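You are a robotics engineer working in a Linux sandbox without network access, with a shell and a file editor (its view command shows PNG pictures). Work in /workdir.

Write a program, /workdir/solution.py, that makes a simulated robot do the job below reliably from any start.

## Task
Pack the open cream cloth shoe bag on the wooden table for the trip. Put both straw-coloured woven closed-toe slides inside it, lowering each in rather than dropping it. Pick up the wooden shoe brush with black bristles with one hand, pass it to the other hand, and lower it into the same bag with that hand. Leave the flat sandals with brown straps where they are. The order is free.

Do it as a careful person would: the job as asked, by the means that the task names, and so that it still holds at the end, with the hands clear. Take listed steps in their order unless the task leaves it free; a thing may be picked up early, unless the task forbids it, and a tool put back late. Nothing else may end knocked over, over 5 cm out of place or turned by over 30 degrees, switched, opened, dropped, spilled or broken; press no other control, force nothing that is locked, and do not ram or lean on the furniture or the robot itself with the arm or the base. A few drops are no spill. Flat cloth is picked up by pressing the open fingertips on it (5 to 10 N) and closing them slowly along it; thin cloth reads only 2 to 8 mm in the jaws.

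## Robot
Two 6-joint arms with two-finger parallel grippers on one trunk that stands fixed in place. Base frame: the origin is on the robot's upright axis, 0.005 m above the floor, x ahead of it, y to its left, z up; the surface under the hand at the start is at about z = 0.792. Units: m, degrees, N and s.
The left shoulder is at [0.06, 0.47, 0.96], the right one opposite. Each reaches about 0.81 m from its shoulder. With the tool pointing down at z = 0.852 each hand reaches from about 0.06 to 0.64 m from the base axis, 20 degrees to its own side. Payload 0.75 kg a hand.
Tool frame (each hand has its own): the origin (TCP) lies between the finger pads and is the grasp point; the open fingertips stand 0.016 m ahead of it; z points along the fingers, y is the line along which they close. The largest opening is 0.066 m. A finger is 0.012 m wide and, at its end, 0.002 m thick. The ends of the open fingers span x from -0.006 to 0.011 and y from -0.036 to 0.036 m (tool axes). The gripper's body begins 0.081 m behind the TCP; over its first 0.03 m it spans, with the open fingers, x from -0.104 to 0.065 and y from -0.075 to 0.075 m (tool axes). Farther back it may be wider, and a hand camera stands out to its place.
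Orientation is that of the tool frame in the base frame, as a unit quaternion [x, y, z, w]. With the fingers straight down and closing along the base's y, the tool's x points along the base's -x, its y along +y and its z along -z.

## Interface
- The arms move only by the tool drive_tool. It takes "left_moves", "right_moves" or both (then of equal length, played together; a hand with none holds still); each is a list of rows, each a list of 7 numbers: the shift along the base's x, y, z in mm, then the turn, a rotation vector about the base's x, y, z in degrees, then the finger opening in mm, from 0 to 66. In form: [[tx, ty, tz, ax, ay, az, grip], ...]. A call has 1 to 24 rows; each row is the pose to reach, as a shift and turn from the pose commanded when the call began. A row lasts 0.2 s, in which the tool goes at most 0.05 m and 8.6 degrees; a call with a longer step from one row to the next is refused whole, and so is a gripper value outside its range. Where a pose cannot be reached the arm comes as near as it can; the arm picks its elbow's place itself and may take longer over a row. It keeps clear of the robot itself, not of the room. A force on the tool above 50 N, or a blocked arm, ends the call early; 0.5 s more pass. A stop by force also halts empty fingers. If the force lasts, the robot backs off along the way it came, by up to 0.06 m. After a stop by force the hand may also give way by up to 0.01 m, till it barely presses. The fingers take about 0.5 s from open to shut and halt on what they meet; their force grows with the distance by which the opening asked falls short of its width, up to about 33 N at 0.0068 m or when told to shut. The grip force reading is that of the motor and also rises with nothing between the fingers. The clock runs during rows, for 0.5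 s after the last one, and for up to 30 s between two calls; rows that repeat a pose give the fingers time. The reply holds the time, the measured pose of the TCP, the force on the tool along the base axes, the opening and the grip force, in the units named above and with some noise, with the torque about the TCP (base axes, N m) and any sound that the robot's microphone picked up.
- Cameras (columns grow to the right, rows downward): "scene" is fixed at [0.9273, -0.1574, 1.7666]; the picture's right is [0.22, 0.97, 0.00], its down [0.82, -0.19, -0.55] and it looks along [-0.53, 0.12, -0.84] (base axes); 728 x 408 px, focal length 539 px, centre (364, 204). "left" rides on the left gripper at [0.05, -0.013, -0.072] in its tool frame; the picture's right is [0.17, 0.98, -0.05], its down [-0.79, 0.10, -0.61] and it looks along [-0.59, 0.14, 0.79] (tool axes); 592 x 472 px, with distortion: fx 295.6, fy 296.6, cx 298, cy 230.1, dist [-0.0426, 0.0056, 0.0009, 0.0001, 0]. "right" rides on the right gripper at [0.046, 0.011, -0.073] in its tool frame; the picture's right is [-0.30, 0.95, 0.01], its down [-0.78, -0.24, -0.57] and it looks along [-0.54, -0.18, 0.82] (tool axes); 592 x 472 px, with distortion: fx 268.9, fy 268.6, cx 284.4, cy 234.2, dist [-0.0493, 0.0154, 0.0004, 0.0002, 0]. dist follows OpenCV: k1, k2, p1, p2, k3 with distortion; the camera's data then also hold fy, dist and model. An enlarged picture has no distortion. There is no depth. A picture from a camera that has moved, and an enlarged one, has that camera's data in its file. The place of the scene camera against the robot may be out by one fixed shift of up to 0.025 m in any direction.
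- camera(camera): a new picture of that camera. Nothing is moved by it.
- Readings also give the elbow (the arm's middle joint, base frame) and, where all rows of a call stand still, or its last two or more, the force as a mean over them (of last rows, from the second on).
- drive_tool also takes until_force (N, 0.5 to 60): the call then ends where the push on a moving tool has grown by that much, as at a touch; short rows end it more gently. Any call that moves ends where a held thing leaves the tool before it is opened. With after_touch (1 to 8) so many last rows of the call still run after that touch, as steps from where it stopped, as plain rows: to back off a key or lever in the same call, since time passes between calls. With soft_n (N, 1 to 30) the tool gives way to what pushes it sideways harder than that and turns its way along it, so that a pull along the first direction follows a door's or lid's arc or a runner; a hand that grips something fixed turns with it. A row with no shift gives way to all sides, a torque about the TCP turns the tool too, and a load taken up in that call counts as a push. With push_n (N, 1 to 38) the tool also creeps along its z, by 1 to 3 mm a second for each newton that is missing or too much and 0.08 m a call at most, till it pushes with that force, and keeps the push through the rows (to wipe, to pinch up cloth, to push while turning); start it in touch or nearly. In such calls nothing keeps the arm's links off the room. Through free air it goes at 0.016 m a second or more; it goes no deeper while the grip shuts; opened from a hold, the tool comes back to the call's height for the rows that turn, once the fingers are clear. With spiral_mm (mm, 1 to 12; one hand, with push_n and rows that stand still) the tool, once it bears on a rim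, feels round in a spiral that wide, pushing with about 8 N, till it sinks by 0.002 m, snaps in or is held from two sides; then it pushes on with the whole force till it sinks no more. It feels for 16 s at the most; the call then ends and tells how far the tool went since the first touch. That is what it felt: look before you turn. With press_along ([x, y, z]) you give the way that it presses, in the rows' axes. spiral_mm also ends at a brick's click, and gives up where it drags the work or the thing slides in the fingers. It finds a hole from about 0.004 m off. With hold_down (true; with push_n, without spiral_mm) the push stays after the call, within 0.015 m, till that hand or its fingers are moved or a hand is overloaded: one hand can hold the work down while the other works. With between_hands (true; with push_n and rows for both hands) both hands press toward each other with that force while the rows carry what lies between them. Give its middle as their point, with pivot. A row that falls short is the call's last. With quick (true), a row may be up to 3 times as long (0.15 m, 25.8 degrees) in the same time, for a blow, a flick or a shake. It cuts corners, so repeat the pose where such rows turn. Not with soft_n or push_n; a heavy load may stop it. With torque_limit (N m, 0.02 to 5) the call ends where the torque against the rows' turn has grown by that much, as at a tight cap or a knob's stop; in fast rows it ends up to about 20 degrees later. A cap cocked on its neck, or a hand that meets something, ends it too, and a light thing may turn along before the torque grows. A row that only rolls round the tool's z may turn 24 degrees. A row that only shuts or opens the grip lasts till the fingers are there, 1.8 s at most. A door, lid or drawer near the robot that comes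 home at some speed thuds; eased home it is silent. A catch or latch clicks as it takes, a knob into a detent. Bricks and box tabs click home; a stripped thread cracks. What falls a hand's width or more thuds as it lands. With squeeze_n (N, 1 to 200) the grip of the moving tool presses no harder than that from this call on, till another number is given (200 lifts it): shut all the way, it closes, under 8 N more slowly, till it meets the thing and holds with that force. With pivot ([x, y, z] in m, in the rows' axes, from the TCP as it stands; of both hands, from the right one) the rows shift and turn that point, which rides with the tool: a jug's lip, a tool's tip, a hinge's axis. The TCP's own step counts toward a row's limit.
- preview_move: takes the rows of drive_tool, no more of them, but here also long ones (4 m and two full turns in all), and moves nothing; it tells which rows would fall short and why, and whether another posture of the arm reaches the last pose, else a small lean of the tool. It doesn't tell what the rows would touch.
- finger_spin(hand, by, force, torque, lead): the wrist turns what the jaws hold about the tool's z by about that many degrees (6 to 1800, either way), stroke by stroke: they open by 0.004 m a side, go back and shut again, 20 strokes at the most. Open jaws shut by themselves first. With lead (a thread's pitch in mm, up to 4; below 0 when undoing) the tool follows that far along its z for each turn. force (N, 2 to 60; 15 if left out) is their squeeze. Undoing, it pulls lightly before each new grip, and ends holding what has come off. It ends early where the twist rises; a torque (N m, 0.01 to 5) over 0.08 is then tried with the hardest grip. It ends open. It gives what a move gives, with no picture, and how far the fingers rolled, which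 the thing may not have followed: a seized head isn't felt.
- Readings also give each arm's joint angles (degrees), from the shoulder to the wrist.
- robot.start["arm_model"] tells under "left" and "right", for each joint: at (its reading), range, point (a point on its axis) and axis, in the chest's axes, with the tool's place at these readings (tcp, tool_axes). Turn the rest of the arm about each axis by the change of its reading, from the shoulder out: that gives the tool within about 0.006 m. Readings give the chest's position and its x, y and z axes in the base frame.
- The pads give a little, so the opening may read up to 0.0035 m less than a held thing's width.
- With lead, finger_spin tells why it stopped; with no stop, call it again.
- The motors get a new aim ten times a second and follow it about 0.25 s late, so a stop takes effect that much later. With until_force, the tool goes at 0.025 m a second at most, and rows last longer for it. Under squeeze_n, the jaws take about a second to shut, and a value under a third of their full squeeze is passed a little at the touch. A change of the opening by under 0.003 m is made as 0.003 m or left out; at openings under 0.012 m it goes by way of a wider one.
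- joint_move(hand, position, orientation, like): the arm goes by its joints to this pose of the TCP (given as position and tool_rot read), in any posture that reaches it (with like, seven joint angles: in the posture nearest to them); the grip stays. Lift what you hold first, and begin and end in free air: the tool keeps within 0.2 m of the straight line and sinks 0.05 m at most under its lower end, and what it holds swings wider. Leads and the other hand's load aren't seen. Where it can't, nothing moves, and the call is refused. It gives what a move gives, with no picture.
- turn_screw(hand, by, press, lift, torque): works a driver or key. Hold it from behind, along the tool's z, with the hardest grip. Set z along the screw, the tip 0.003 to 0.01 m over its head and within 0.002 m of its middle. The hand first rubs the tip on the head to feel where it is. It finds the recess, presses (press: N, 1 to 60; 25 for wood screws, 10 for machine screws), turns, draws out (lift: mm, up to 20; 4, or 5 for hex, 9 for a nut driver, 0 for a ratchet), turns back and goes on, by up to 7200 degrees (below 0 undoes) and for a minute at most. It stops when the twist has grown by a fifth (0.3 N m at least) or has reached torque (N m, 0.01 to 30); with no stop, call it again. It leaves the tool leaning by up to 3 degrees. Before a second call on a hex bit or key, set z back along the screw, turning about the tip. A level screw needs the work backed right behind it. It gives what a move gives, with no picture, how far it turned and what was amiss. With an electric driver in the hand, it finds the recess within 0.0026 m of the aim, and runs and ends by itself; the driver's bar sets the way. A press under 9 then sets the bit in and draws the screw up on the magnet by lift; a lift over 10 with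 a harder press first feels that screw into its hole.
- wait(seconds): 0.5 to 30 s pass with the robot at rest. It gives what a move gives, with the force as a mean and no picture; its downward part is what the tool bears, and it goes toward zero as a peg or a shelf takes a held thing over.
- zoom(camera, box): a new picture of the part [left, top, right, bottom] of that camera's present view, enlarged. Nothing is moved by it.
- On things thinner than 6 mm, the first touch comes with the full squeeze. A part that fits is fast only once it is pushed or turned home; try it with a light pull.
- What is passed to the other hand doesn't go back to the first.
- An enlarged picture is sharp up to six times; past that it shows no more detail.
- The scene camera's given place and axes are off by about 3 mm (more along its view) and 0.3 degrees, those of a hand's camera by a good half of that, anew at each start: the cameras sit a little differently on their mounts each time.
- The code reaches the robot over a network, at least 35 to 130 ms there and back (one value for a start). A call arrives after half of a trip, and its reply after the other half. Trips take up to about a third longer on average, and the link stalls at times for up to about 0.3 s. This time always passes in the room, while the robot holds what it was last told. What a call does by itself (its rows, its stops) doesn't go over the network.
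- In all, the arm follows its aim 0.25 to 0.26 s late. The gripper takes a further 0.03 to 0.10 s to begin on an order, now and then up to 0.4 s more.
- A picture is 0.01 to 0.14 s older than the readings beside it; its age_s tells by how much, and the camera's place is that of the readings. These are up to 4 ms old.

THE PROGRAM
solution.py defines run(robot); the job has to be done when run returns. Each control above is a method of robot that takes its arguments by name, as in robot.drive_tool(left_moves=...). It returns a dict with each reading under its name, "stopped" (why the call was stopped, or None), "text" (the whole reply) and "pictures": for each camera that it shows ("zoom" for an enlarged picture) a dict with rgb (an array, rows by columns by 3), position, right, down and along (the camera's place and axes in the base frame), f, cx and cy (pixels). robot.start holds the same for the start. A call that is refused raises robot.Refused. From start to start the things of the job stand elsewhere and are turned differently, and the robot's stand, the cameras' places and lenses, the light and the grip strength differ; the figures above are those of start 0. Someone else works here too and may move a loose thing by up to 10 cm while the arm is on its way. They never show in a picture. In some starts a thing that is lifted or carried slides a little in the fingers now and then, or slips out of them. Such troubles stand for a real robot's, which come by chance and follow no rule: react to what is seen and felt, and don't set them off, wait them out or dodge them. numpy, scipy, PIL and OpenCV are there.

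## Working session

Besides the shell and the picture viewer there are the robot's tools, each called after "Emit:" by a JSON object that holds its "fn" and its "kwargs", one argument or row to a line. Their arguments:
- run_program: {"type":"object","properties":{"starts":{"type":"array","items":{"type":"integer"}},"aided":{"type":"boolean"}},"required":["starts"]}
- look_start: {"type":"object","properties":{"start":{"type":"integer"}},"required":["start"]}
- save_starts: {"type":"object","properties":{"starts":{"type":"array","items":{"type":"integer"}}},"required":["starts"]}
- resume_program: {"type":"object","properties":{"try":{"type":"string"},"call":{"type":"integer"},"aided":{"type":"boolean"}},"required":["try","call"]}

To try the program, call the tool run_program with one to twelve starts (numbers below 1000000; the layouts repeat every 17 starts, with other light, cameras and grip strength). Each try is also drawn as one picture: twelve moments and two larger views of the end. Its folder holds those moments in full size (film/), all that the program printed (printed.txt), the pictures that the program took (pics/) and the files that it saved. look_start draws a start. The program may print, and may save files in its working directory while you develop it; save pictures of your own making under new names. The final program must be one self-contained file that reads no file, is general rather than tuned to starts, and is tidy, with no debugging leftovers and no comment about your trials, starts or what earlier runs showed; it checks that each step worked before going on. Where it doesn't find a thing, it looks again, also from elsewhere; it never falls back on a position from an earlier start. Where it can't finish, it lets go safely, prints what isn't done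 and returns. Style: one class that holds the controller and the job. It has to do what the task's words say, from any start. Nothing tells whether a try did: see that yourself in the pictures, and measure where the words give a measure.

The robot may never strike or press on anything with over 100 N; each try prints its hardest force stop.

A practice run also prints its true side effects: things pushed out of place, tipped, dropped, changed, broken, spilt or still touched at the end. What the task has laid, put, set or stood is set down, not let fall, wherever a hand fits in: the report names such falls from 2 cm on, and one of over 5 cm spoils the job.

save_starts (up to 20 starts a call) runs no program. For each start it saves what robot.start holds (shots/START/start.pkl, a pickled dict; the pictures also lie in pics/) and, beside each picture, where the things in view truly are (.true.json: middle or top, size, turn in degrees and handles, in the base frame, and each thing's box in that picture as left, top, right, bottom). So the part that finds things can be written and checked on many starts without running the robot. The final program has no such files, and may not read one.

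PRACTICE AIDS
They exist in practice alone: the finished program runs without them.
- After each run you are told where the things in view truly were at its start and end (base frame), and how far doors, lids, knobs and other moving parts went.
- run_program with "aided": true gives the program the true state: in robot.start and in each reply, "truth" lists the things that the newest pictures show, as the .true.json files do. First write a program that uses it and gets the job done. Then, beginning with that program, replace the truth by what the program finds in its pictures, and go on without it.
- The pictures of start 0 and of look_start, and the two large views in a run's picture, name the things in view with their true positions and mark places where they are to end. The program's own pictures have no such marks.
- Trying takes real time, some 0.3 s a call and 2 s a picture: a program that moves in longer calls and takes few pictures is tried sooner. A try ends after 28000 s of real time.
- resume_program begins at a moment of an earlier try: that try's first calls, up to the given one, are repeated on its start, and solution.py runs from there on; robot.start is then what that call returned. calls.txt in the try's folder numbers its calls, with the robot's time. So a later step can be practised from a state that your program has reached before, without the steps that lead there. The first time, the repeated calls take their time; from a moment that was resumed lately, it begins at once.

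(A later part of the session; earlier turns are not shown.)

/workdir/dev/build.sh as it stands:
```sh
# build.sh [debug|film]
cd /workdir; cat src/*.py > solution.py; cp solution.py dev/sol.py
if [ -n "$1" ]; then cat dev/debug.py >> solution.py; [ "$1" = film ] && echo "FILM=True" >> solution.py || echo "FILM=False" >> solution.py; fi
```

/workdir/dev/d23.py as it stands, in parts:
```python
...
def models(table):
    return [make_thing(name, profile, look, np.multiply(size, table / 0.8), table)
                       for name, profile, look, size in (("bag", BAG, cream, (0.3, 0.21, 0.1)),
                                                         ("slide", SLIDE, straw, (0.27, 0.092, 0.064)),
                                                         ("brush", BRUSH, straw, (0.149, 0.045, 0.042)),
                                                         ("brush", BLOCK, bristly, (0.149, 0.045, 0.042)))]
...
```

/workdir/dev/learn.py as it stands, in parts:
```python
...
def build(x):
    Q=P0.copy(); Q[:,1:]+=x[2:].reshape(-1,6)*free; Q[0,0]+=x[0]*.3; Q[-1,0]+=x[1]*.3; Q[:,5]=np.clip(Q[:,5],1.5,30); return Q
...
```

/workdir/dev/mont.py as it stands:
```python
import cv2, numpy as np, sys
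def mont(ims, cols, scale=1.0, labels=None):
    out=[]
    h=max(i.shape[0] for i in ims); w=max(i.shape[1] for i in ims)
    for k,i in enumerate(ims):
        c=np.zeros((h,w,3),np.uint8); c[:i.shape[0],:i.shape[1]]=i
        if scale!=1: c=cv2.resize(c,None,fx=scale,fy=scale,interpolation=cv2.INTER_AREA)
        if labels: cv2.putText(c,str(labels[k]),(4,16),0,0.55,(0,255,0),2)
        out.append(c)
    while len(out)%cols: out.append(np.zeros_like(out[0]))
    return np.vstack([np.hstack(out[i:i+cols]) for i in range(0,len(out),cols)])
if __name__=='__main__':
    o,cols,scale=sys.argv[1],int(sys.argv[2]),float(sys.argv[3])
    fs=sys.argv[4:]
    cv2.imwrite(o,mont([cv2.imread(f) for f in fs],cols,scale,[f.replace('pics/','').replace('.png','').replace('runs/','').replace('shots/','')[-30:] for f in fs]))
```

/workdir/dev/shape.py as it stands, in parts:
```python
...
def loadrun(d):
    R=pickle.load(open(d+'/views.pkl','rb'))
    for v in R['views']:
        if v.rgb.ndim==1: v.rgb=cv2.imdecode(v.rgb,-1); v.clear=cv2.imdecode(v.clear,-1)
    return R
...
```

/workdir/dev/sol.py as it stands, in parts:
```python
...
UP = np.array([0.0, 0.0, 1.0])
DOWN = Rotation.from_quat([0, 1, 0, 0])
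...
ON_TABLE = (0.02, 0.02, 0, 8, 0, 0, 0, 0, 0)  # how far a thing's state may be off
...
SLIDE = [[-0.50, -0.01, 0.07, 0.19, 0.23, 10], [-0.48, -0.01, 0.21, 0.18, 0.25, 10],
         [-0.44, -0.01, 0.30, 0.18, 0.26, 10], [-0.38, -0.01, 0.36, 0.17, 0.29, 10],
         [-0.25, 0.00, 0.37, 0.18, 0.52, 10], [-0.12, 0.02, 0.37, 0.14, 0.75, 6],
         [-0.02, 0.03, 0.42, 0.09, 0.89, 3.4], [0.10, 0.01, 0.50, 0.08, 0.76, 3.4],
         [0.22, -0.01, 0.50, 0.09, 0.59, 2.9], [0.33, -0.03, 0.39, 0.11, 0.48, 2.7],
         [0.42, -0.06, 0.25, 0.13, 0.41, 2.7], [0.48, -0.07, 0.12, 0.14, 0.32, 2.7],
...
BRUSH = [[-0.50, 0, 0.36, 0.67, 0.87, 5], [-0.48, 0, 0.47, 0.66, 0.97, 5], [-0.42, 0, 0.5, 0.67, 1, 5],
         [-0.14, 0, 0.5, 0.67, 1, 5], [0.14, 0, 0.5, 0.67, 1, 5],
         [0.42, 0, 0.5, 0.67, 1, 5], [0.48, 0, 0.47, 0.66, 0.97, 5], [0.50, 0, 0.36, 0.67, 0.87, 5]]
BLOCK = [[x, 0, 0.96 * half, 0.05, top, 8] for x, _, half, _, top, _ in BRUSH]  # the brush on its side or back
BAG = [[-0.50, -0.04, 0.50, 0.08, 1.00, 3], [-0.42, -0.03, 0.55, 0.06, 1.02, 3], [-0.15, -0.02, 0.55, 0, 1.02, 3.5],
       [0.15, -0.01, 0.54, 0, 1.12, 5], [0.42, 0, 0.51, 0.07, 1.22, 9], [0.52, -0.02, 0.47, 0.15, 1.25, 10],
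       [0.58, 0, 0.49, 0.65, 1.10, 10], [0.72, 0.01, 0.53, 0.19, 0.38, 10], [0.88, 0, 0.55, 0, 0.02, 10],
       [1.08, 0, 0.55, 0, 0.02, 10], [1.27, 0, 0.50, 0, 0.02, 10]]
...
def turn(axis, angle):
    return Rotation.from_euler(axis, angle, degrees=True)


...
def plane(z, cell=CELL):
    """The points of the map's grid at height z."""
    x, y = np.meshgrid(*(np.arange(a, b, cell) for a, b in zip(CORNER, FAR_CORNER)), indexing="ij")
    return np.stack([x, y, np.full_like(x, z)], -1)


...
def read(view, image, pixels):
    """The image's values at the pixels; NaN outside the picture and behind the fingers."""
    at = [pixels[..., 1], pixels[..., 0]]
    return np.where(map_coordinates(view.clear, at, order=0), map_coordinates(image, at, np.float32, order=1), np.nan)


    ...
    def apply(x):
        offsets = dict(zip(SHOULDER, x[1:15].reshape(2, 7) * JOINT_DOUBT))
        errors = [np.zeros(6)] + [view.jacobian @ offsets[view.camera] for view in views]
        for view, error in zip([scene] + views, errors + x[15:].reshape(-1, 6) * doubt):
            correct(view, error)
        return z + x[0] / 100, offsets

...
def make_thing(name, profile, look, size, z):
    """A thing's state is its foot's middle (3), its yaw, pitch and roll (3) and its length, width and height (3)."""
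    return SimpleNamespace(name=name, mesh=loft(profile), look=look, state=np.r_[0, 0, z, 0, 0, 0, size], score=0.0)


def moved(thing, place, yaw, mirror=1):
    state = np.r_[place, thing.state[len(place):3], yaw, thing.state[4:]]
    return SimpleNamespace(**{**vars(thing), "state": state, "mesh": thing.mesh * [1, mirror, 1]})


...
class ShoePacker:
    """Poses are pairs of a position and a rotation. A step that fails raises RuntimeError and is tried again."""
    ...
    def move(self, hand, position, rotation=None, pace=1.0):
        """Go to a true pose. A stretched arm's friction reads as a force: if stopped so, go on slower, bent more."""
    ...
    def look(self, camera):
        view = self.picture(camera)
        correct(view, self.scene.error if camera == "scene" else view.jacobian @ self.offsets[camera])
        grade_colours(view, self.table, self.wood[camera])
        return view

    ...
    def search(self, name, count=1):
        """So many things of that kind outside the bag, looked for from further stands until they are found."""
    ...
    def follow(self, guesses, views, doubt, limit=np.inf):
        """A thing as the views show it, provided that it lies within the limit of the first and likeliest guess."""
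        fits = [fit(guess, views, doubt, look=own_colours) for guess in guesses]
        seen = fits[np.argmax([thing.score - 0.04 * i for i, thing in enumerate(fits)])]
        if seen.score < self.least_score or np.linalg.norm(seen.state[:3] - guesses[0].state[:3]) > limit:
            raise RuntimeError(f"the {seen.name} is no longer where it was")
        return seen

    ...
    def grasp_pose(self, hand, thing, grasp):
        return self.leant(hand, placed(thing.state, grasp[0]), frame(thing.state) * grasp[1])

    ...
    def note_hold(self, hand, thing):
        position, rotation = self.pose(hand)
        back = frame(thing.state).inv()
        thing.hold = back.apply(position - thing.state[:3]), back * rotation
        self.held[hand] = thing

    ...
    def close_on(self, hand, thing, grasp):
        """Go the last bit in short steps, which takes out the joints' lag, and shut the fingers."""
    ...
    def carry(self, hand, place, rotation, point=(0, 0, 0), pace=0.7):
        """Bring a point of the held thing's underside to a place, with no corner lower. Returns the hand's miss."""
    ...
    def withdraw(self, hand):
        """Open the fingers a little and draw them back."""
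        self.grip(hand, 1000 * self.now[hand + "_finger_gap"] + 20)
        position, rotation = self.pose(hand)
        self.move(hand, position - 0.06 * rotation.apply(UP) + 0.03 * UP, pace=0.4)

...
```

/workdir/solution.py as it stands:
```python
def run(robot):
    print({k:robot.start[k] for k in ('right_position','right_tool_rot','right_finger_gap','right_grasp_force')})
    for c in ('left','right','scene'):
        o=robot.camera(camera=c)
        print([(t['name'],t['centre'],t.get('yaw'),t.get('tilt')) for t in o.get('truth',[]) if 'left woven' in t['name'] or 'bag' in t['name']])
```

```bash
cd /workdir/dev && python3 tr.py 040_start310 86 100 m | cut -c1-150 | head -24; cat > exp.py <<'E'
"""exp.py run body.py : clean build + calibration of that traced run + an experiment body(self)"""
from shape import *
import re,os
d='/workdir/runs/'+sys.argv[1]; R=loadrun(d); T=open(d+'/trace.txt').read()
off=re.search(r'-> table \S+ (\{.*\})',T)[1]
wood={v.name:v.wood.tolist() for v in R['views'][:15]}; err=[v for v in R['views'] if v.name=='scene'][-1].error.tolist()
os.system('sh /workdir/dev/build.sh '+(sys.argv[3] if len(sys.argv)>3 else 'debug'))
open('/workdir/solution.py','a').write(open(sys.argv[2]).read()+f'''
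def _resumed(self):
    self.table={R['table']}; self.offsets={{h:np.array(o) for h,o in {off}.items()}}; self.wood={{h:np.array(o) for h,o in {wood}.items()}}
    self.scene=SimpleNamespace(error=np.array({err})); table=self.table
    self.models = [make_thing(name, profile, look, np.multiply(size, table / 0.8), table) for name, profile, look, size in (("bag", BAG, cream, (0.3, 0.21, 0.1)),("slide", SLIDE, straw, (0.27, 0.092, 0.064)),("brush", BRUSH, straw, (0.149, 0.045, 0.042)),("brush", BLOCK, bristly, (0.149, 0.045, 0.042)))]
    self.bag=moved(self.models[0],[],0); self.bag.state=np.array({R['bag'].tolist()}); self.least_score=.3
    self.room=np.ones(plane(0).shape[:2])
    body(self)
_run=ShoePacker.run; ShoePacker.run=_resumed
''')
E
cat > x1.py <<'E'

def trial(self,name,x,z,yaw,roll,pitch,side=-1):
    h='right'; self.look('scene'); t=self.robot.T[name]
    s=moved(self.models[1],t['centre'][:2],t['yaw'],1 if name[0]=='l' else -1)
    g=((x,.33*side,z),turn('ZXY',[yaw*side,roll*side,-pitch])*DOWN)
    for offset in ([0.05,0,-0.11],[0.01,0,-0.035]):
        p,R,_=self.grasp_pose(h,s,g); self.opening[h]=66; self.move(h,p+R.apply(offset)+.03*UP,R); s=self.follow([s],[self.look(h)],ON_TABLE)
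    self.opening[h]=42; self.close_on(h,s,g); s=self.held[h]; at=s.hold[0]/s.state[6:]
    home=np.array([*HOME[name],self.table])
    self.carry(h,s.state[:3]+.05*UP,turn('z',s.state[3]),pace=.5); self.carry(h,home+.045*UP,turn('z',90),pace=.5); out=[]
    for n in (200,15,11,8,6,4):
        self.now=self.robot.drive_tool(right_moves=[[0,0,d,0,0,0,0] for d in (0,0,0,12,0,0)],squeeze_n=n)
        self.robot.camera(camera='scene'); t=self.robot.T[name]; out.append(f"{self.now['right_grasp_force']:.0f}N:{t['tilt']}/{1000*self.now['right_finger_gap']:.1f}/{1000*(t['foot_top_z'][0]-self.table):.0f}")
        if t['foot_top_z'][0]-self.table<.006: break
    print(name[0],(x,z,yaw,roll,pitch),'at',at.round(3),*out)
    self.now=self.robot.drive_tool(right_moves=[[0]*7],squeeze_n=200)
    try: self.carry(h,home,turn('z',90),pace=.3); del self.held[h]
    except RuntimeError as e: print(e); self.held.clear()
    self.withdraw(h)
L,RR='left woven slide','right woven slide'; HOME={L:(.36,-.2),RR:(.36,-.2)}
E
cat x1.py > x2.py; cat >> x2.py <<'E'
def body(self):
    for v in [(-.08,.56,5,9,12),(-.08,.56,5,9,12),(-.055,.56,5,9,12),(-.08,.48,5,9,12),(-.08,.66,5,9,12),(-.11,.52,5,9,12),(-.04,.56,5,9,24),(-.055,.48,5,9,12),(-.055,.68,5,9,12),(-.035,.56,5,9,12)]:
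        try: trial(self,L,*v)
        except RuntimeError as e: print(v,e); self.held.clear(); self.withdraw('right')
E
python3 exp.py 040_start310 x2.py
```

```text
#86 r t 202.9 [0.3262 -0.0362 0.8786] F [0.4 2.1 4.4] gap 0.0085 q [61 28 0 88 -9 52 -25] -> slide[0.299 -0.019 0.842 86 10 1] s0.68 
carry right [0.3   0.108 0.813] . . 0.3 
#87 r t 204.6 [0.3296 -0.0413 0.8524] F [2.6 6.4 12.9] gap 0.0072 q [60 29 0 91 -9 46 -26] -> slide[0.303 -0.017 0.821 90 -1 -1] s0.68 
let_go right 
#88 r t 206.0 [0.3289 -0.0422 0.8479] F [0.8 2.5 5.6] gap 0.027 q [60 29 0 91 -9 46 -26] 
#89 r t 208.8 [0.3172 -0.0502 0.9374] F [0.4 -0.1 -9.3] gap 0.027 q [61 20 0 89 -8 57 -28] 
#90 r t 210.5 [0.3181 -0.0458 1.0068] F [0.2 0.9 -8.9] gap 0.027 q [61 18 0 78 -7 70 -30] 
#91 r t 214.5 [0.2242 -0.2336 1.1365] F [0.6 0.0 -8.6] gap 0.066 q [60 -10 0 86 -8 107 44] 
#92 r t 216.9 [0.2707 -0.4252 1.1496] F [2.8 2.5 -5.0] gap 0.066 q [15 -24 0 96 -4 108 1] 
slide_packed -1 -> False 
pack_slide -1 
take_slide 2 
search slide 2 
#93 l t 219.3 [0.22 0.2399 1.1238] F [-4.7 9.4 -6.9] gap 0.066 q [56 -12 0 91 -1 105 46] 
#94 cam l left w[0.302 -0.02 0.836]86/0 
#95 l t 221.5 [0.3833 0.2025 1.1246] F [-15.0 11.2 -11.9] gap 0.066 q [40 16 0 56 -1 110 31] 
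#97 l t 224.6 [0.2569 0.422 1.1377] F [10.4 -3.4 7.0] gap 0.066 q [14 -27 0 101 0 107 5] 
#98 r t 227.0 [0.2282 -0.2334 1.1314] F [-5.1 -10.5 -8.1] gap 0.066 q [58 -10 0 88 -5 105 43] 
#100 r t 229.2 [0.3902 -0.1978 1.132] F [-15.3 -12.6 -13.7] gap 0.066 q [42 18 0 52 -5 111 27] 
```

Emit:
{"fn": "resume_program", "kwargs": {
  "try": "040_start310",
  "call": 98,
  "aided": true
}}

```text
start 310: the program ran to its end; ended at 439 s after 172 calls; force stops 0; side effects: slide l lies mostly off the cloth; slide r lies mostly off the cloth; shoe brush lies mostly off the cloth; picture: runs/044_start310/film.png
truly, at the start (base frame, m): left woven slide middle [0.361, -0.293, 0.836], turned 75.0 degrees; shoe bag middle [0.67, -0.12, 0.841]; right woven slide middle [0.386, 0.129, 0.836], turned 97.0 degrees; shoe brush middle [0.61, 0.278, 0.827], turned -133.0 degrees; lid middle [0.529, 0.497, 1.029], turned 43.0 degrees
truly, at the end (base frame, m): left woven slide middle [0.358, -0.191, 0.836], turned 89.0 degrees; shoe bag middle [0.67, -0.12, 0.841]; right woven slide middle [0.386, 0.129, 0.836], turned 97.0 degrees; shoe brush middle [0.61, 0.278, 0.827], turned -133.0 degrees; lid middle [0.529, 0.497, 1.029], turned 43.0 degrees; water bottle middle [0.529, 0.497, 0.918], turned 43.0 degrees
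l (-0.08, 0.56, 5, 9, 12) at [-0.081 -0.345  0.555] 20N:23/8.8/-15
l (-0.08, 0.56, 5, 9, 12) at [-0.075 -0.339  0.584] 20N:20/8.5/-14
l (-0.055, 0.56, 5, 9, 12) at [-0.059 -0.31   0.527] 20N:19/9.2/-14
l (-0.08, 0.48, 5, 9, 12) at [-0.067 -0.343  0.502] 20N:20/9.2/-14
(-0.08, 0.66, 5, 9, 12) the slide is no longer where it was
l (-0.11, 0.52, 5, 9, 12) at [-0.108 -0.327  0.506] 20N:17/7.7/-15
l (-0.04, 0.56, 5, 9, 24) at [-0.039 -0.347  0.572] 20N:5/8.8/37 20N:5/8.8/37 10N:22/8.8/-16
l (-0.055, 0.48, 5, 9, 12) at [-0.053 -0.362  0.517] 20N:1/9.4/37 20N:1/9.4/37 10N:20/9.5/-14
l (-0.055, 0.68, 5, 9, 12) at [-0.059 -0.34   0.681] 20N:22/5.3/-20
the slide is not in the right hand
l (-0.035, 0.56, 5, 9, 12) at [-0.032 -0.351  0.588] 20N:6/8.6/41 20N:6/8.6/43 11N:25/8.8/-16
```

```bash
cd /workdir/dev && cat > x1.py <<'E'

def trial(self,name,side,x,z,yaw,roll,pitch):
    h='right'; self.look('scene'); t=self.robot.T[name]
    s=moved(self.models[1],t['centre'][:2],t['yaw'],1 if name[0]=='l' else -1)
    g=((x,.33*side,z),turn('ZXY',[yaw*side,roll*side,-pitch])*DOWN)
    for offset in ([0.05,0,-0.11],[0.01,0,-0.035]):
        p,R,_=self.grasp_pose(h,s,g); self.opening[h]=66; self.move(h,p+R.apply(offset)+.03*UP,R); s=self.follow([s],[self.look(h)],ON_TABLE)
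    t0=self.robot.T[name]; gr=self.grip
    def grip(*a):
        self.robot.camera(camera=h); self.t1=self.robot.T[name]; gr(*a); self.robot.camera(camera=h)
    self.grip=grip; self.opening[h]=42
    try: self.close_on(h,s,g)
    finally: del self.grip
    s=self.held[h]; at=s.hold[0]/s.state[6:]; t2=self.robot.T[name]
    home=np.array([*HOME[name],self.table]); out=[]
    try:
      self.carry(h,s.state[:3]+.07*UP,turn('z',s.state[3]),pace=.3); self.carry(h,home+.075*UP,turn('z',90),pace=.3)
      for n in (0,15,30,50,80):
        if n: self.now=self.robot.drive_tool(right_moves=[[0,0,d,0,0,0,0] for d in (n,n,0,0,n,n,0,0)],quick=True)
        self.robot.camera(camera='scene'); t=self.robot.T[name]; out.append(f"{t['tilt']}/{1000*self.now['right_finger_gap']:.1f}/{1000*np.ptp(t['foot_top_z']):.0f}")
        if t['tilt']>22: break
      print(name[0],(side,x,z,yaw,roll,pitch),'at',at.round(2),'pushed',(1000*np.subtract(self.t1['centre'],t0['centre'])).round(),'turned',t2['yaw']-t0['yaw'],t2['tilt'],'|',*out)
      self.carry(h,home,turn('z',90),pace=.3); del self.held[h]
    except RuntimeError as e: print(e); self.held.clear()
    self.withdraw(h)
L,RR='left woven slide','right woven slide'; HOME={L:(.36,-.2),RR:(.36,-.2)}
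def body(self):
    for v in TRIALS:
        try: trial(self,*v)
        except RuntimeError as e: print(v,e); self.held.clear(); self.withdraw('right')
E
cat x1.py > x2.py; cat >> x2.py <<'E'
TRIALS=[(L,1,-.08,.56,5,9,12),(L,1,-.08,.56,5,9,12),(L,1,-.05,.56,5,9,12),(L,1,-.05,.48,5,9,12),(L,1,-.02,.5,5,9,12),(L,-1,-.05,.48,5,9,12),(L,-1,-.02,.5,5,9,12),(L,-1,-.05,.40,5,9,12),(L,-1,0,.5,5,9,24),(L,1,0,.5,5,9,24)]
E
python3 exp.py 040_start310 x2.py
```

```text
(no output)
```

Emit:
{"fn": "resume_program", "kwargs": {
  "try": "040_start310",
  "call": 98,
  "aided": true
}}

```text
start 310: the program ran to its end; ended at 484 s after 209 calls; force stops 1, the hardest at 50 N; side effects: slide l lies mostly off the cloth; slide r lies mostly off the cloth; shoe brush lies mostly off the cloth; picture: runs/045_start310/film.png
truly, at the start (base frame, m): left woven slide middle [0.361, -0.293, 0.836], turned 75.0 degrees; shoe bag middle [0.67, -0.12, 0.841]; right woven slide middle [0.386, 0.129, 0.836], turned 97.0 degrees; shoe brush middle [0.61, 0.278, 0.827], turned -133.0 degrees; lid middle [0.529, 0.497, 1.029], turned 43.0 degrees
truly, at the end (base frame, m): left woven slide middle [0.348, -0.191, 0.836], turned 91.0 degrees; shoe bag middle [0.67, -0.12, 0.841]; right woven slide middle [0.386, 0.129, 0.836], turned 97.0 degrees; shoe brush middle [0.61, 0.278, 0.827], turned -133.0 degrees; lid middle [0.529, 0.497, 1.029], turned 43.0 degrees; water bottle middle [0.529, 0.497, 0.918], turned 43.0 degrees
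l (1, -0.08, 0.56, 5, 9, 12) at [-0.08  0.33  0.57] pushed [0. 0. 0.] turned 1.0 3 | 5/5.9/74 5/5.9/73 6/5.9/73 6/5.9/74 6/5.9/76
l (1, -0.08, 0.56, 5, 9, 12) at [-0.09  0.32  0.56] pushed [0. 0. 0.] turned 1.0 1 | 32/5.5/192
l (1, -0.05, 0.56, 5, 9, 12) at [-0.05  0.33  0.56] pushed [0. 0. 0.] turned 2.0 4 | 7/6.1/85 7/6.1/85 8/6.1/82 8/6.1/83 8/6.1/84
l (1, -0.05, 0.48, 5, 9, 12) at [-0.05  0.32  0.48] pushed [0. 0. 0.] turned 1.0 2 | 5/6.4/81 5/6.4/81 5/6.4/80 9/6.2/105 9/6.2/105
('left woven slide', 1, -0.02, 0.5, 5, 9, 12) the right arm stopped in row 4 (right hand): the force on the tool passed its limit at 50 N (the readings are from after the stop); the commanded pose is now the measured one
l (-1, -0.05, 0.48, 5, 9, 12) at [-0.06 -0.33  0.48] pushed [0. 0. 0.] turned -1.0 0 | 30/9.2/188
l (-1, -0.02, 0.5, 5, 9, 12) at [-0.02 -0.33  0.5 ] pushed [0. 0. 0.] turned -1.0 2 | 2/9.5/67 1/9.5/70 2/9.5/71 2/9.5/71 1/9.5/71
l (-1, -0.05, 0.4, 5, 9, 12) at [-0.05 -0.34  0.46] pushed [0. 0. 0.] turned -1.0 0 | 1/9.4/66 1/9.4/66 1/9.4/66 1/9.4/66 6/9.4/91
l (-1, 0, 0.5, 5, 9, 24) at [ 0.   -0.35  0.52] pushed [0. 0. 0.] turned -1.0 5 | 6/8.8/75 6/8.8/77 6/8.8/77 6/8.8/76 6/8.8/76
the slide is not in the right hand
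```

```bash
cd /workdir/dev && cat > x1.py <<'E'

def trial(self,name,side,x,z,yaw,roll,pitch,opening=42):
    h='right'; self.look('scene'); t=self.robot.T[name]
    s=moved(self.models[1],t['centre'][:2],t['yaw'],1 if name[0]=='l' else -1)
    g=((-.08,.33*side,z),turn('ZXY',[yaw*side,roll*side,-pitch])*DOWN)
    for offset in ([0.05,0,-0.11],[0.01,0,-0.035]):
        p,R,_=self.grasp_pose(h,s,g); self.opening[h]=66; self.move(h,p+R.apply(offset)+.03*UP,R); s=self.follow([s],[self.look(h)],ON_TABLE)
    t0=self.robot.T[name]; self.opening[h]=42; p,R,_=self.grasp_pose(h,s,g)
    for b in (.035,.008): self.move(h,p-b*R.apply(UP),R,pace=.4)
    g=((x,.33*side,z),g[1]); p,R,_=self.grasp_pose(h,s,g); self.opening[h]=opening; self.move(h,p,R,pace=.4)
    self.note_hold(h,s); self.grip(h,0); self.robot.camera(camera=h)
    at=s.hold[0]/s.state[6:]; t2=self.robot.T[name]
    home=np.array([*HOME[name],self.table]); out=[]
    try:
      self.carry(h,s.state[:3]+.07*UP,turn('z',s.state[3]),pace=.6); self.carry(h,home+.075*UP,turn('ZYX',[90,-20,-20]),pace=.7); self.carry(h,home+.075*UP,turn('z',90),pace=.7)
      for n in (0,80):
        if n: self.now=self.robot.drive_tool(right_moves=[[0,0,d,0,0,0,0] for d in (n,n,0,0,n,n,0,0)],quick=True)
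        self.robot.camera(camera='scene'); t=self.robot.T[name]; out.append(f"{t['tilt']}/{1000*self.now['right_finger_gap']:.1f}/{1000*np.ptp(t['foot_top_z']):.0f}")
        if t['tilt']>22: break
      print(name[0],(side,x,z,yaw,roll,pitch,opening),'at',at.round(2),'pushed',(1000*np.subtract(t2['centre'],t0['centre'])).round(),'turned',t2['yaw']-t0['yaw'],t2['tilt'],'|',*out)
      self.carry(h,home,turn('z',90),pace=.3); del self.held[h]
    except RuntimeError as e: print(e,out); self.held.clear()
    self.withdraw(h)
L,RR='left woven slide','right woven slide'; HOME={L:(.36,-.2),RR:(.36,-.2)}
def body(self):
    for v in TRIALS:
        try: trial(self,*v)
        except RuntimeError as e: print(v,e); self.held.clear(); self.withdraw('right')
E
cat x1.py > x2.py; cat >> x2.py <<'E'
TRIALS=[(L,s,x,.5,5,9,14) for x in (-.02,.02,-.02,.02) for s in (1,-1)]+[(L,s,x,.5,5,9,14,28) for x in (-.02,.02) for s in (1,-1)]+[(L,s,-.08,.56,5,9,12) for s in (1,-1)]
E
python3 exp.py 040_start310 x2.py
```

```text
(no output)
```

Emit:
{"fn": "resume_program", "kwargs": {
  "try": "040_start310",
  "call": 98,
  "aided": true
}}

```text
start 310: the program ran to its end; ended at 567 s after 253 calls; force stops 1, the hardest at 50 N; side effects: slide l lies mostly off the cloth; slide r lies mostly off the cloth; shoe brush lies mostly off the cloth; picture: runs/046_start310/film.png
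truly, at the start (base frame, m): left woven slide middle [0.361, -0.293, 0.836], turned 75.0 degrees; shoe bag middle [0.67, -0.12, 0.841]; right woven slide middle [0.386, 0.129, 0.836], turned 97.0 degrees; shoe brush middle [0.61, 0.278, 0.827], turned -133.0 degrees; lid middle [0.529, 0.497, 1.029], turned 43.0 degrees
truly, at the end (base frame, m): left woven slide middle [0.363, -0.192, 0.836], turned 87.0 degrees; shoe bag middle [0.67, -0.12, 0.841]; right woven slide middle [0.386, 0.129, 0.836], turned 97.0 degrees; shoe brush middle [0.61, 0.278, 0.827], turned -133.0 degrees; lid middle [0.529, 0.497, 1.029], turned 43.0 degrees; water bottle middle [0.529, 0.497, 0.918], turned 43.0 degrees
l (1, -0.02, 0.5, 5, 9, 14, 42) at [-0.01  0.3   0.55] pushed [2. 6. 8.] turned 4.0 10 | 15/7.4/115 15/7.4/115
l (-1, -0.02, 0.5, 5, 9, 14, 42) at [-0.02 -0.36  0.55] pushed [1. 2. 4.] turned -1.0 5 | 5/8.8/77 5/8.8/76
l (1, 0.02, 0.5, 5, 9, 14, 42) at [0.02 0.3  0.53] pushed [ 3. 12.  7.] turned 5.0 9 | 14/7.3/110 16/7.2/134
l (-1, 0.02, 0.5, 5, 9, 14, 42) at [ 0.02 -0.38  0.53] pushed [3. 9. 4.] turned 0.0 5 | 5/8.8/73 5/9.0/72
('left woven slide', 1, -0.02, 0.5, 5, 9, 14) the right arm stopped in row 4 (right hand): the force on the tool passed its limit at 50 N (the readings are from after the stop); the commanded pose is now the measured one
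l (-1, -0.02, 0.5, 5, 9, 14, 42) at [-0.01 -0.35  0.53] pushed [1. 1. 4.] turned -1.0 4 | 5/8.8/77 5/8.8/77
l (1, 0.02, 0.5, 5, 9, 14, 42) at [0.02 0.28 0.53] pushed [ 5. 12.  7.] turned 3.0 9 | 13/7.4/103 16/7.2/130
l (-1, 0.02, 0.5, 5, 9, 14, 42) at [ 0.01 -0.35  0.49] pushed [-1.  9.  3.] turned -2.0 4 | 4/9.4/71 3/9.4/70
l (1, -0.02, 0.5, 5, 9, 14, 28) at [-0.02  0.31  0.53] pushed [4. 3. 5.] turned 3.0 7 | 13/7.0/105 0/0.0/63
the slide is not in the right hand ['13/7.0/105', '0/0.0/63']
l (-1, -0.02, 0.5, 5, 9, 14, 28) at [-0.02 -0.32  0.49] pushed [-3.  1.  2.] turned -1.0 2 | 3/9.4/72 3/9.4/71
l (1, 0.02, 0.5, 5, 9, 14, 28) at [0.02 0.3  0.52] pushed [ 4. 11.  6.] turned 3.0 7 | 17/7.2/133 16/7.2/133
l (-1, 0.02, 0.5, 5, 9, 14, 28) at [ 0.01 -0.35  0.51] pushed [1. 8. 4.] turned -2.0 4 | 5/9.1/75 4/9.1/74
l (1, -0.08, 0.56, 5, 9, 12, 42) at [-0.08  0.33  0.56] pushed [-1.  0.  2.] turned 0.0 2 | 32/5.3/197
l (-1, -0.08, 0.56, 5, 9, 12, 42) at [-0.08 -0.33  0.55] pushed [0. 1. 0.] turned -1.0 0 | 31/8.8/192
```

```bash
cd /workdir && wc -l src/*.py && cat dev/build.sh && cat src/a_head.py src/c_grasp.py
```

```text
   62 src/a_head.py
  194 src/b_views.py
  208 src/c_fit.py
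   62 src/c_grasp.py
  508 src/d_job.py
 1034 total
# build.sh [debug|film]
cd /workdir; cat src/*.py > solution.py; cp solution.py dev/sol.py
if [ -n "$1" ]; then cat dev/debug.py >> solution.py; [ "$1" = film ] && echo "FILM=True" >> solution.py || echo "FILM=False" >> solution.py; fi
"""Pack both woven slides and the shoe brush into the cloth shoe bag.

The table's wood grain ties the hands' pictures to the scene picture, which gives the table's height and the
joints' errors. Outline models of the things are then fitted to the pictures. A slide is pinched by a side
wall and lowered in heel first; the brush goes from the left hand to the right and is laid across the heels.
Lengths are in metres and angles in degrees.
"""
from itertools import product
from types import SimpleNamespace

import cv2
import numpy as np
from scipy.interpolate import PchipInterpolator
from scipy.ndimage import gaussian_filter, map_coordinates
from scipy.optimize import least_squares
from scipy.spatial.transform import Rotation

UP = np.array([0.0, 0.0, 1.0])
DOWN = Rotation.from_quat([0, 1, 0, 0])
CORNER, FAR_CORNER = np.array([0.05, -0.9]), np.array([1.0, 0.75])  # the part of the table that is mapped
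GRAIN_CELL, CELL = 0.0015, 0.005
SHOULDER = {"left": np.array([0.06, 0.47, 0.96]), "right": np.array([0.06, -0.47, 0.96])}
ARM_LENGTH, HAND_LENGTH, ROLL_RANGE = 0.606, 0.2, 172
EASY_REACH, FULL_REACH = 0.555, 0.585  # from the shoulder to the wrist
DECK_FRONT, DECK_TOP = 0.19, 0.87  # the plate that the arms stand on, with some room to spare
HAND_CORNERS = np.array([[0.065, 0.04, -0.11], [-0.115, 0.03, -0.1], [0, 0.08, -0.09]])
JOINT_DOUBT = np.array([0.8, 0.5, 0, 0.7, 2.5, 1.5, 2.5])  # how far each joint's reading may be off
FRICTION = np.array([0.3, 1.05, 0.55])  # by so much the waist, the shoulder and the elbow trail their aim

# Stands of a hand: x, distance from the middle, height over the table, turn toward the middle, camera's nod.
ASIDE = (0.26, 0.42, 0.33, 11, 0)
LOOKOUTS = [[(0.22, 0.24, 0.32, 11, 0), (0.38, 0.2, 0.32, 11, 0)],
            [(0.3, 0.08, 0.3, 11, 0), (0.36, 0.42, 0.33, 0, 20)]]
POSTURES = [(0.3, 0.2, 0.3, -60, 25), (0.3, 0.05, 0.2, 90, 0), (0.45, 0.12, 0.29, 168, 33)]

CARRY_HEIGHT = 0.2
LEAST_GAP = {"slide": 0.003, "brush": 0.025}
MOST_SAG = {"slide": 14, "brush": 20}
LEAST_MERIT = {"bag": 0.35, "slide": 0.6, "brush": 0.68}
WIDEST_AT = {"bag": 0.05, "slide": 0.35, "brush": 0.9}  # as a share of the height
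NEAR, FAR = 1, -1  # the bag's two lanes
ON_TABLE = (0.02, 0.02, 0, 8, 0, 0, 0, 0, 0)  # how far a thing's state may be off
IN_HAND = (0.01, 0.01, 0.01, 5, 10, 5, 0, 0, 0)

# Outlines as cross-sections of a unit model: place along it, middle, half width, bottom, top, squareness.
SLIDE = [[-0.50, -0.01, 0.07, 0.19, 0.23, 10], [-0.48, -0.01, 0.21, 0.18, 0.25, 10],
         [-0.44, -0.01, 0.30, 0.18, 0.26, 10], [-0.38, -0.01, 0.36, 0.17, 0.29, 10],
         [-0.25, 0.00, 0.37, 0.18, 0.52, 10], [-0.12, 0.02, 0.37, 0.14, 0.75, 6],
         [-0.02, 0.03, 0.42, 0.09, 0.89, 3.4], [0.10, 0.01, 0.50, 0.08, 0.76, 3.4],
         [0.22, -0.01, 0.50, 0.09, 0.59, 2.9], [0.33, -0.03, 0.39, 0.11, 0.48, 2.7],
         [0.42, -0.06, 0.25, 0.13, 0.41, 2.7], [0.48, -0.07, 0.12, 0.14, 0.32, 2.7],
         [0.50, -0.07, 0.05, 0.13, 0.22, 2.7]]
BRUSH = [[-0.50, 0, 0.36, 0.67, 0.87, 5], [-0.48, 0, 0.47, 0.66, 0.97, 5], [-0.42, 0, 0.5, 0.67, 1, 5],
         [-0.14, 0, 0.5, 0.67, 1, 5], [0.14, 0, 0.5, 0.67, 1, 5],
         [0.42, 0, 0.5, 0.67, 1, 5], [0.48, 0, 0.47, 0.66, 0.97, 5], [0.50, 0, 0.36, 0.67, 0.87, 5]]
BLOCK = [[x, 0, 0.96 * half, 0.05, top, 8] for x, _, half, _, top, _ in BRUSH]  # the brush on its side or back
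BAG = [[-0.50, -0.04, 0.50, 0.08, 1.00, 3], [-0.42, -0.03, 0.55, 0.06, 1.02, 3], [-0.15, -0.02, 0.55, 0, 1.02, 3.5],
       [0.15, -0.01, 0.54, 0, 1.12, 5], [0.42, 0, 0.51, 0.07, 1.22, 9], [0.52, -0.02, 0.47, 0.15, 1.25, 10],
       [0.58, 0, 0.49, 0.65, 1.10, 10], [0.72, 0.01, 0.53, 0.19, 0.38, 10], [0.88, 0, 0.55, 0, 0.02, 10],
       [1.08, 0, 0.55, 0, 0.02, 10], [1.27, 0, 0.50, 0, 0.02, 10]]


# ---------------------------------------------------------------- the arms and their grasps

def jacobian(arm, angles):
    """The tool's turn and shift for one degree of each joint."""
    points, axes = np.array([*arm["point"], arm["tcp"]]), np.array(arm["axis"])
    for i, angle in enumerate(np.subtract(angles, arm["at"])):
        rotation = spin(angle * axes[i])
        points[i:], axes[i:] = points[i] + rotation.apply(points[i:] - points[i]), rotation.apply(axes[i:])
    return np.c_[axes, np.radians(np.cross(axes, points[-1] - points[:-1]))].T


def wrist(hand, position, rotation):
    """The wrist's place for a tool pose, counted from the shoulder."""
    return position - SHOULDER[hand] - HAND_LENGTH * rotation.apply(UP)


def arm_angles(hand, position, rotation):
    """The waist's heading, the upper arm's rise and the forearm's rise against the upper arm, for a tool pose."""
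    arm = wrist(hand, position, rotation)
    length = np.linalg.norm(arm)
    bend = np.degrees(np.arccos(min(length / ARM_LENGTH, 1)))
    return np.array([heading(arm), np.degrees(np.arcsin(arm[2] / length)) + bend, -2 * bend])


def wrist_roll(hand, position, rotation):
    waist, upper, lower = arm_angles(hand, position, rotation)
    return (turn("ZY", [waist, 90 - upper - lower]).inv() * rotation).as_euler("ZYZ", degrees=True)[2]


def meets_deck(position, rotation):
    hull = np.linspace([0, 0.036, 0.016], HAND_CORNERS, 9).reshape(-1, 3)
    x, _, z = (position + rotation.apply(np.r_[hull, hull * [1, -1, 1]])).T
    return np.any((x < DECK_FRONT) & (z < DECK_TOP))


def turned(position, rotation, vector, centre):
    return centre + spin(vector).apply(position - centre), spin(vector) * rotation


def row_between(start, end):
    return np.r_[1000 * (end[0] - start[0]), (end[1] * start[1].inv()).as_rotvec(degrees=True)]


def with_lead(hand, pose, lead):
    """The tool pose after the waist, the shoulder and the elbow have turned a little further."""
    waist, upper, _ = arm_angles(hand, *pose)
    hinge = turn("z", waist).apply([0, -1, 0])
    elbow = SHOULDER[hand] + turn("ZY", [waist, -upper]).apply([ARM_LENGTH / 2, 0, 0])
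    return turned(*turned(*pose, lead[2] * hinge, elbow), lead[1] * hinge + lead[0] * UP, SHOULDER[hand])


def wall_grasp(side, pitch):
    """A slide's side wall between the fingers: the point on the unit model and the tool's rotation against it."""
    return (-0.08, 0.33 * side, 0.56), turn("ZXY", [5 * side, 9 * side, -pitch]) * DOWN


def end_grasp(hand):
    """That hand's end of the brush's back between the fingers, which slant so that the other hand fits beside them."""
    end, slant = (-1, 42) if hand == "left" else (1, 27)
    return (0.29 * end, 0, 0.75), turn("ZY", [90 + 90 * end, -slant]) * DOWN
```

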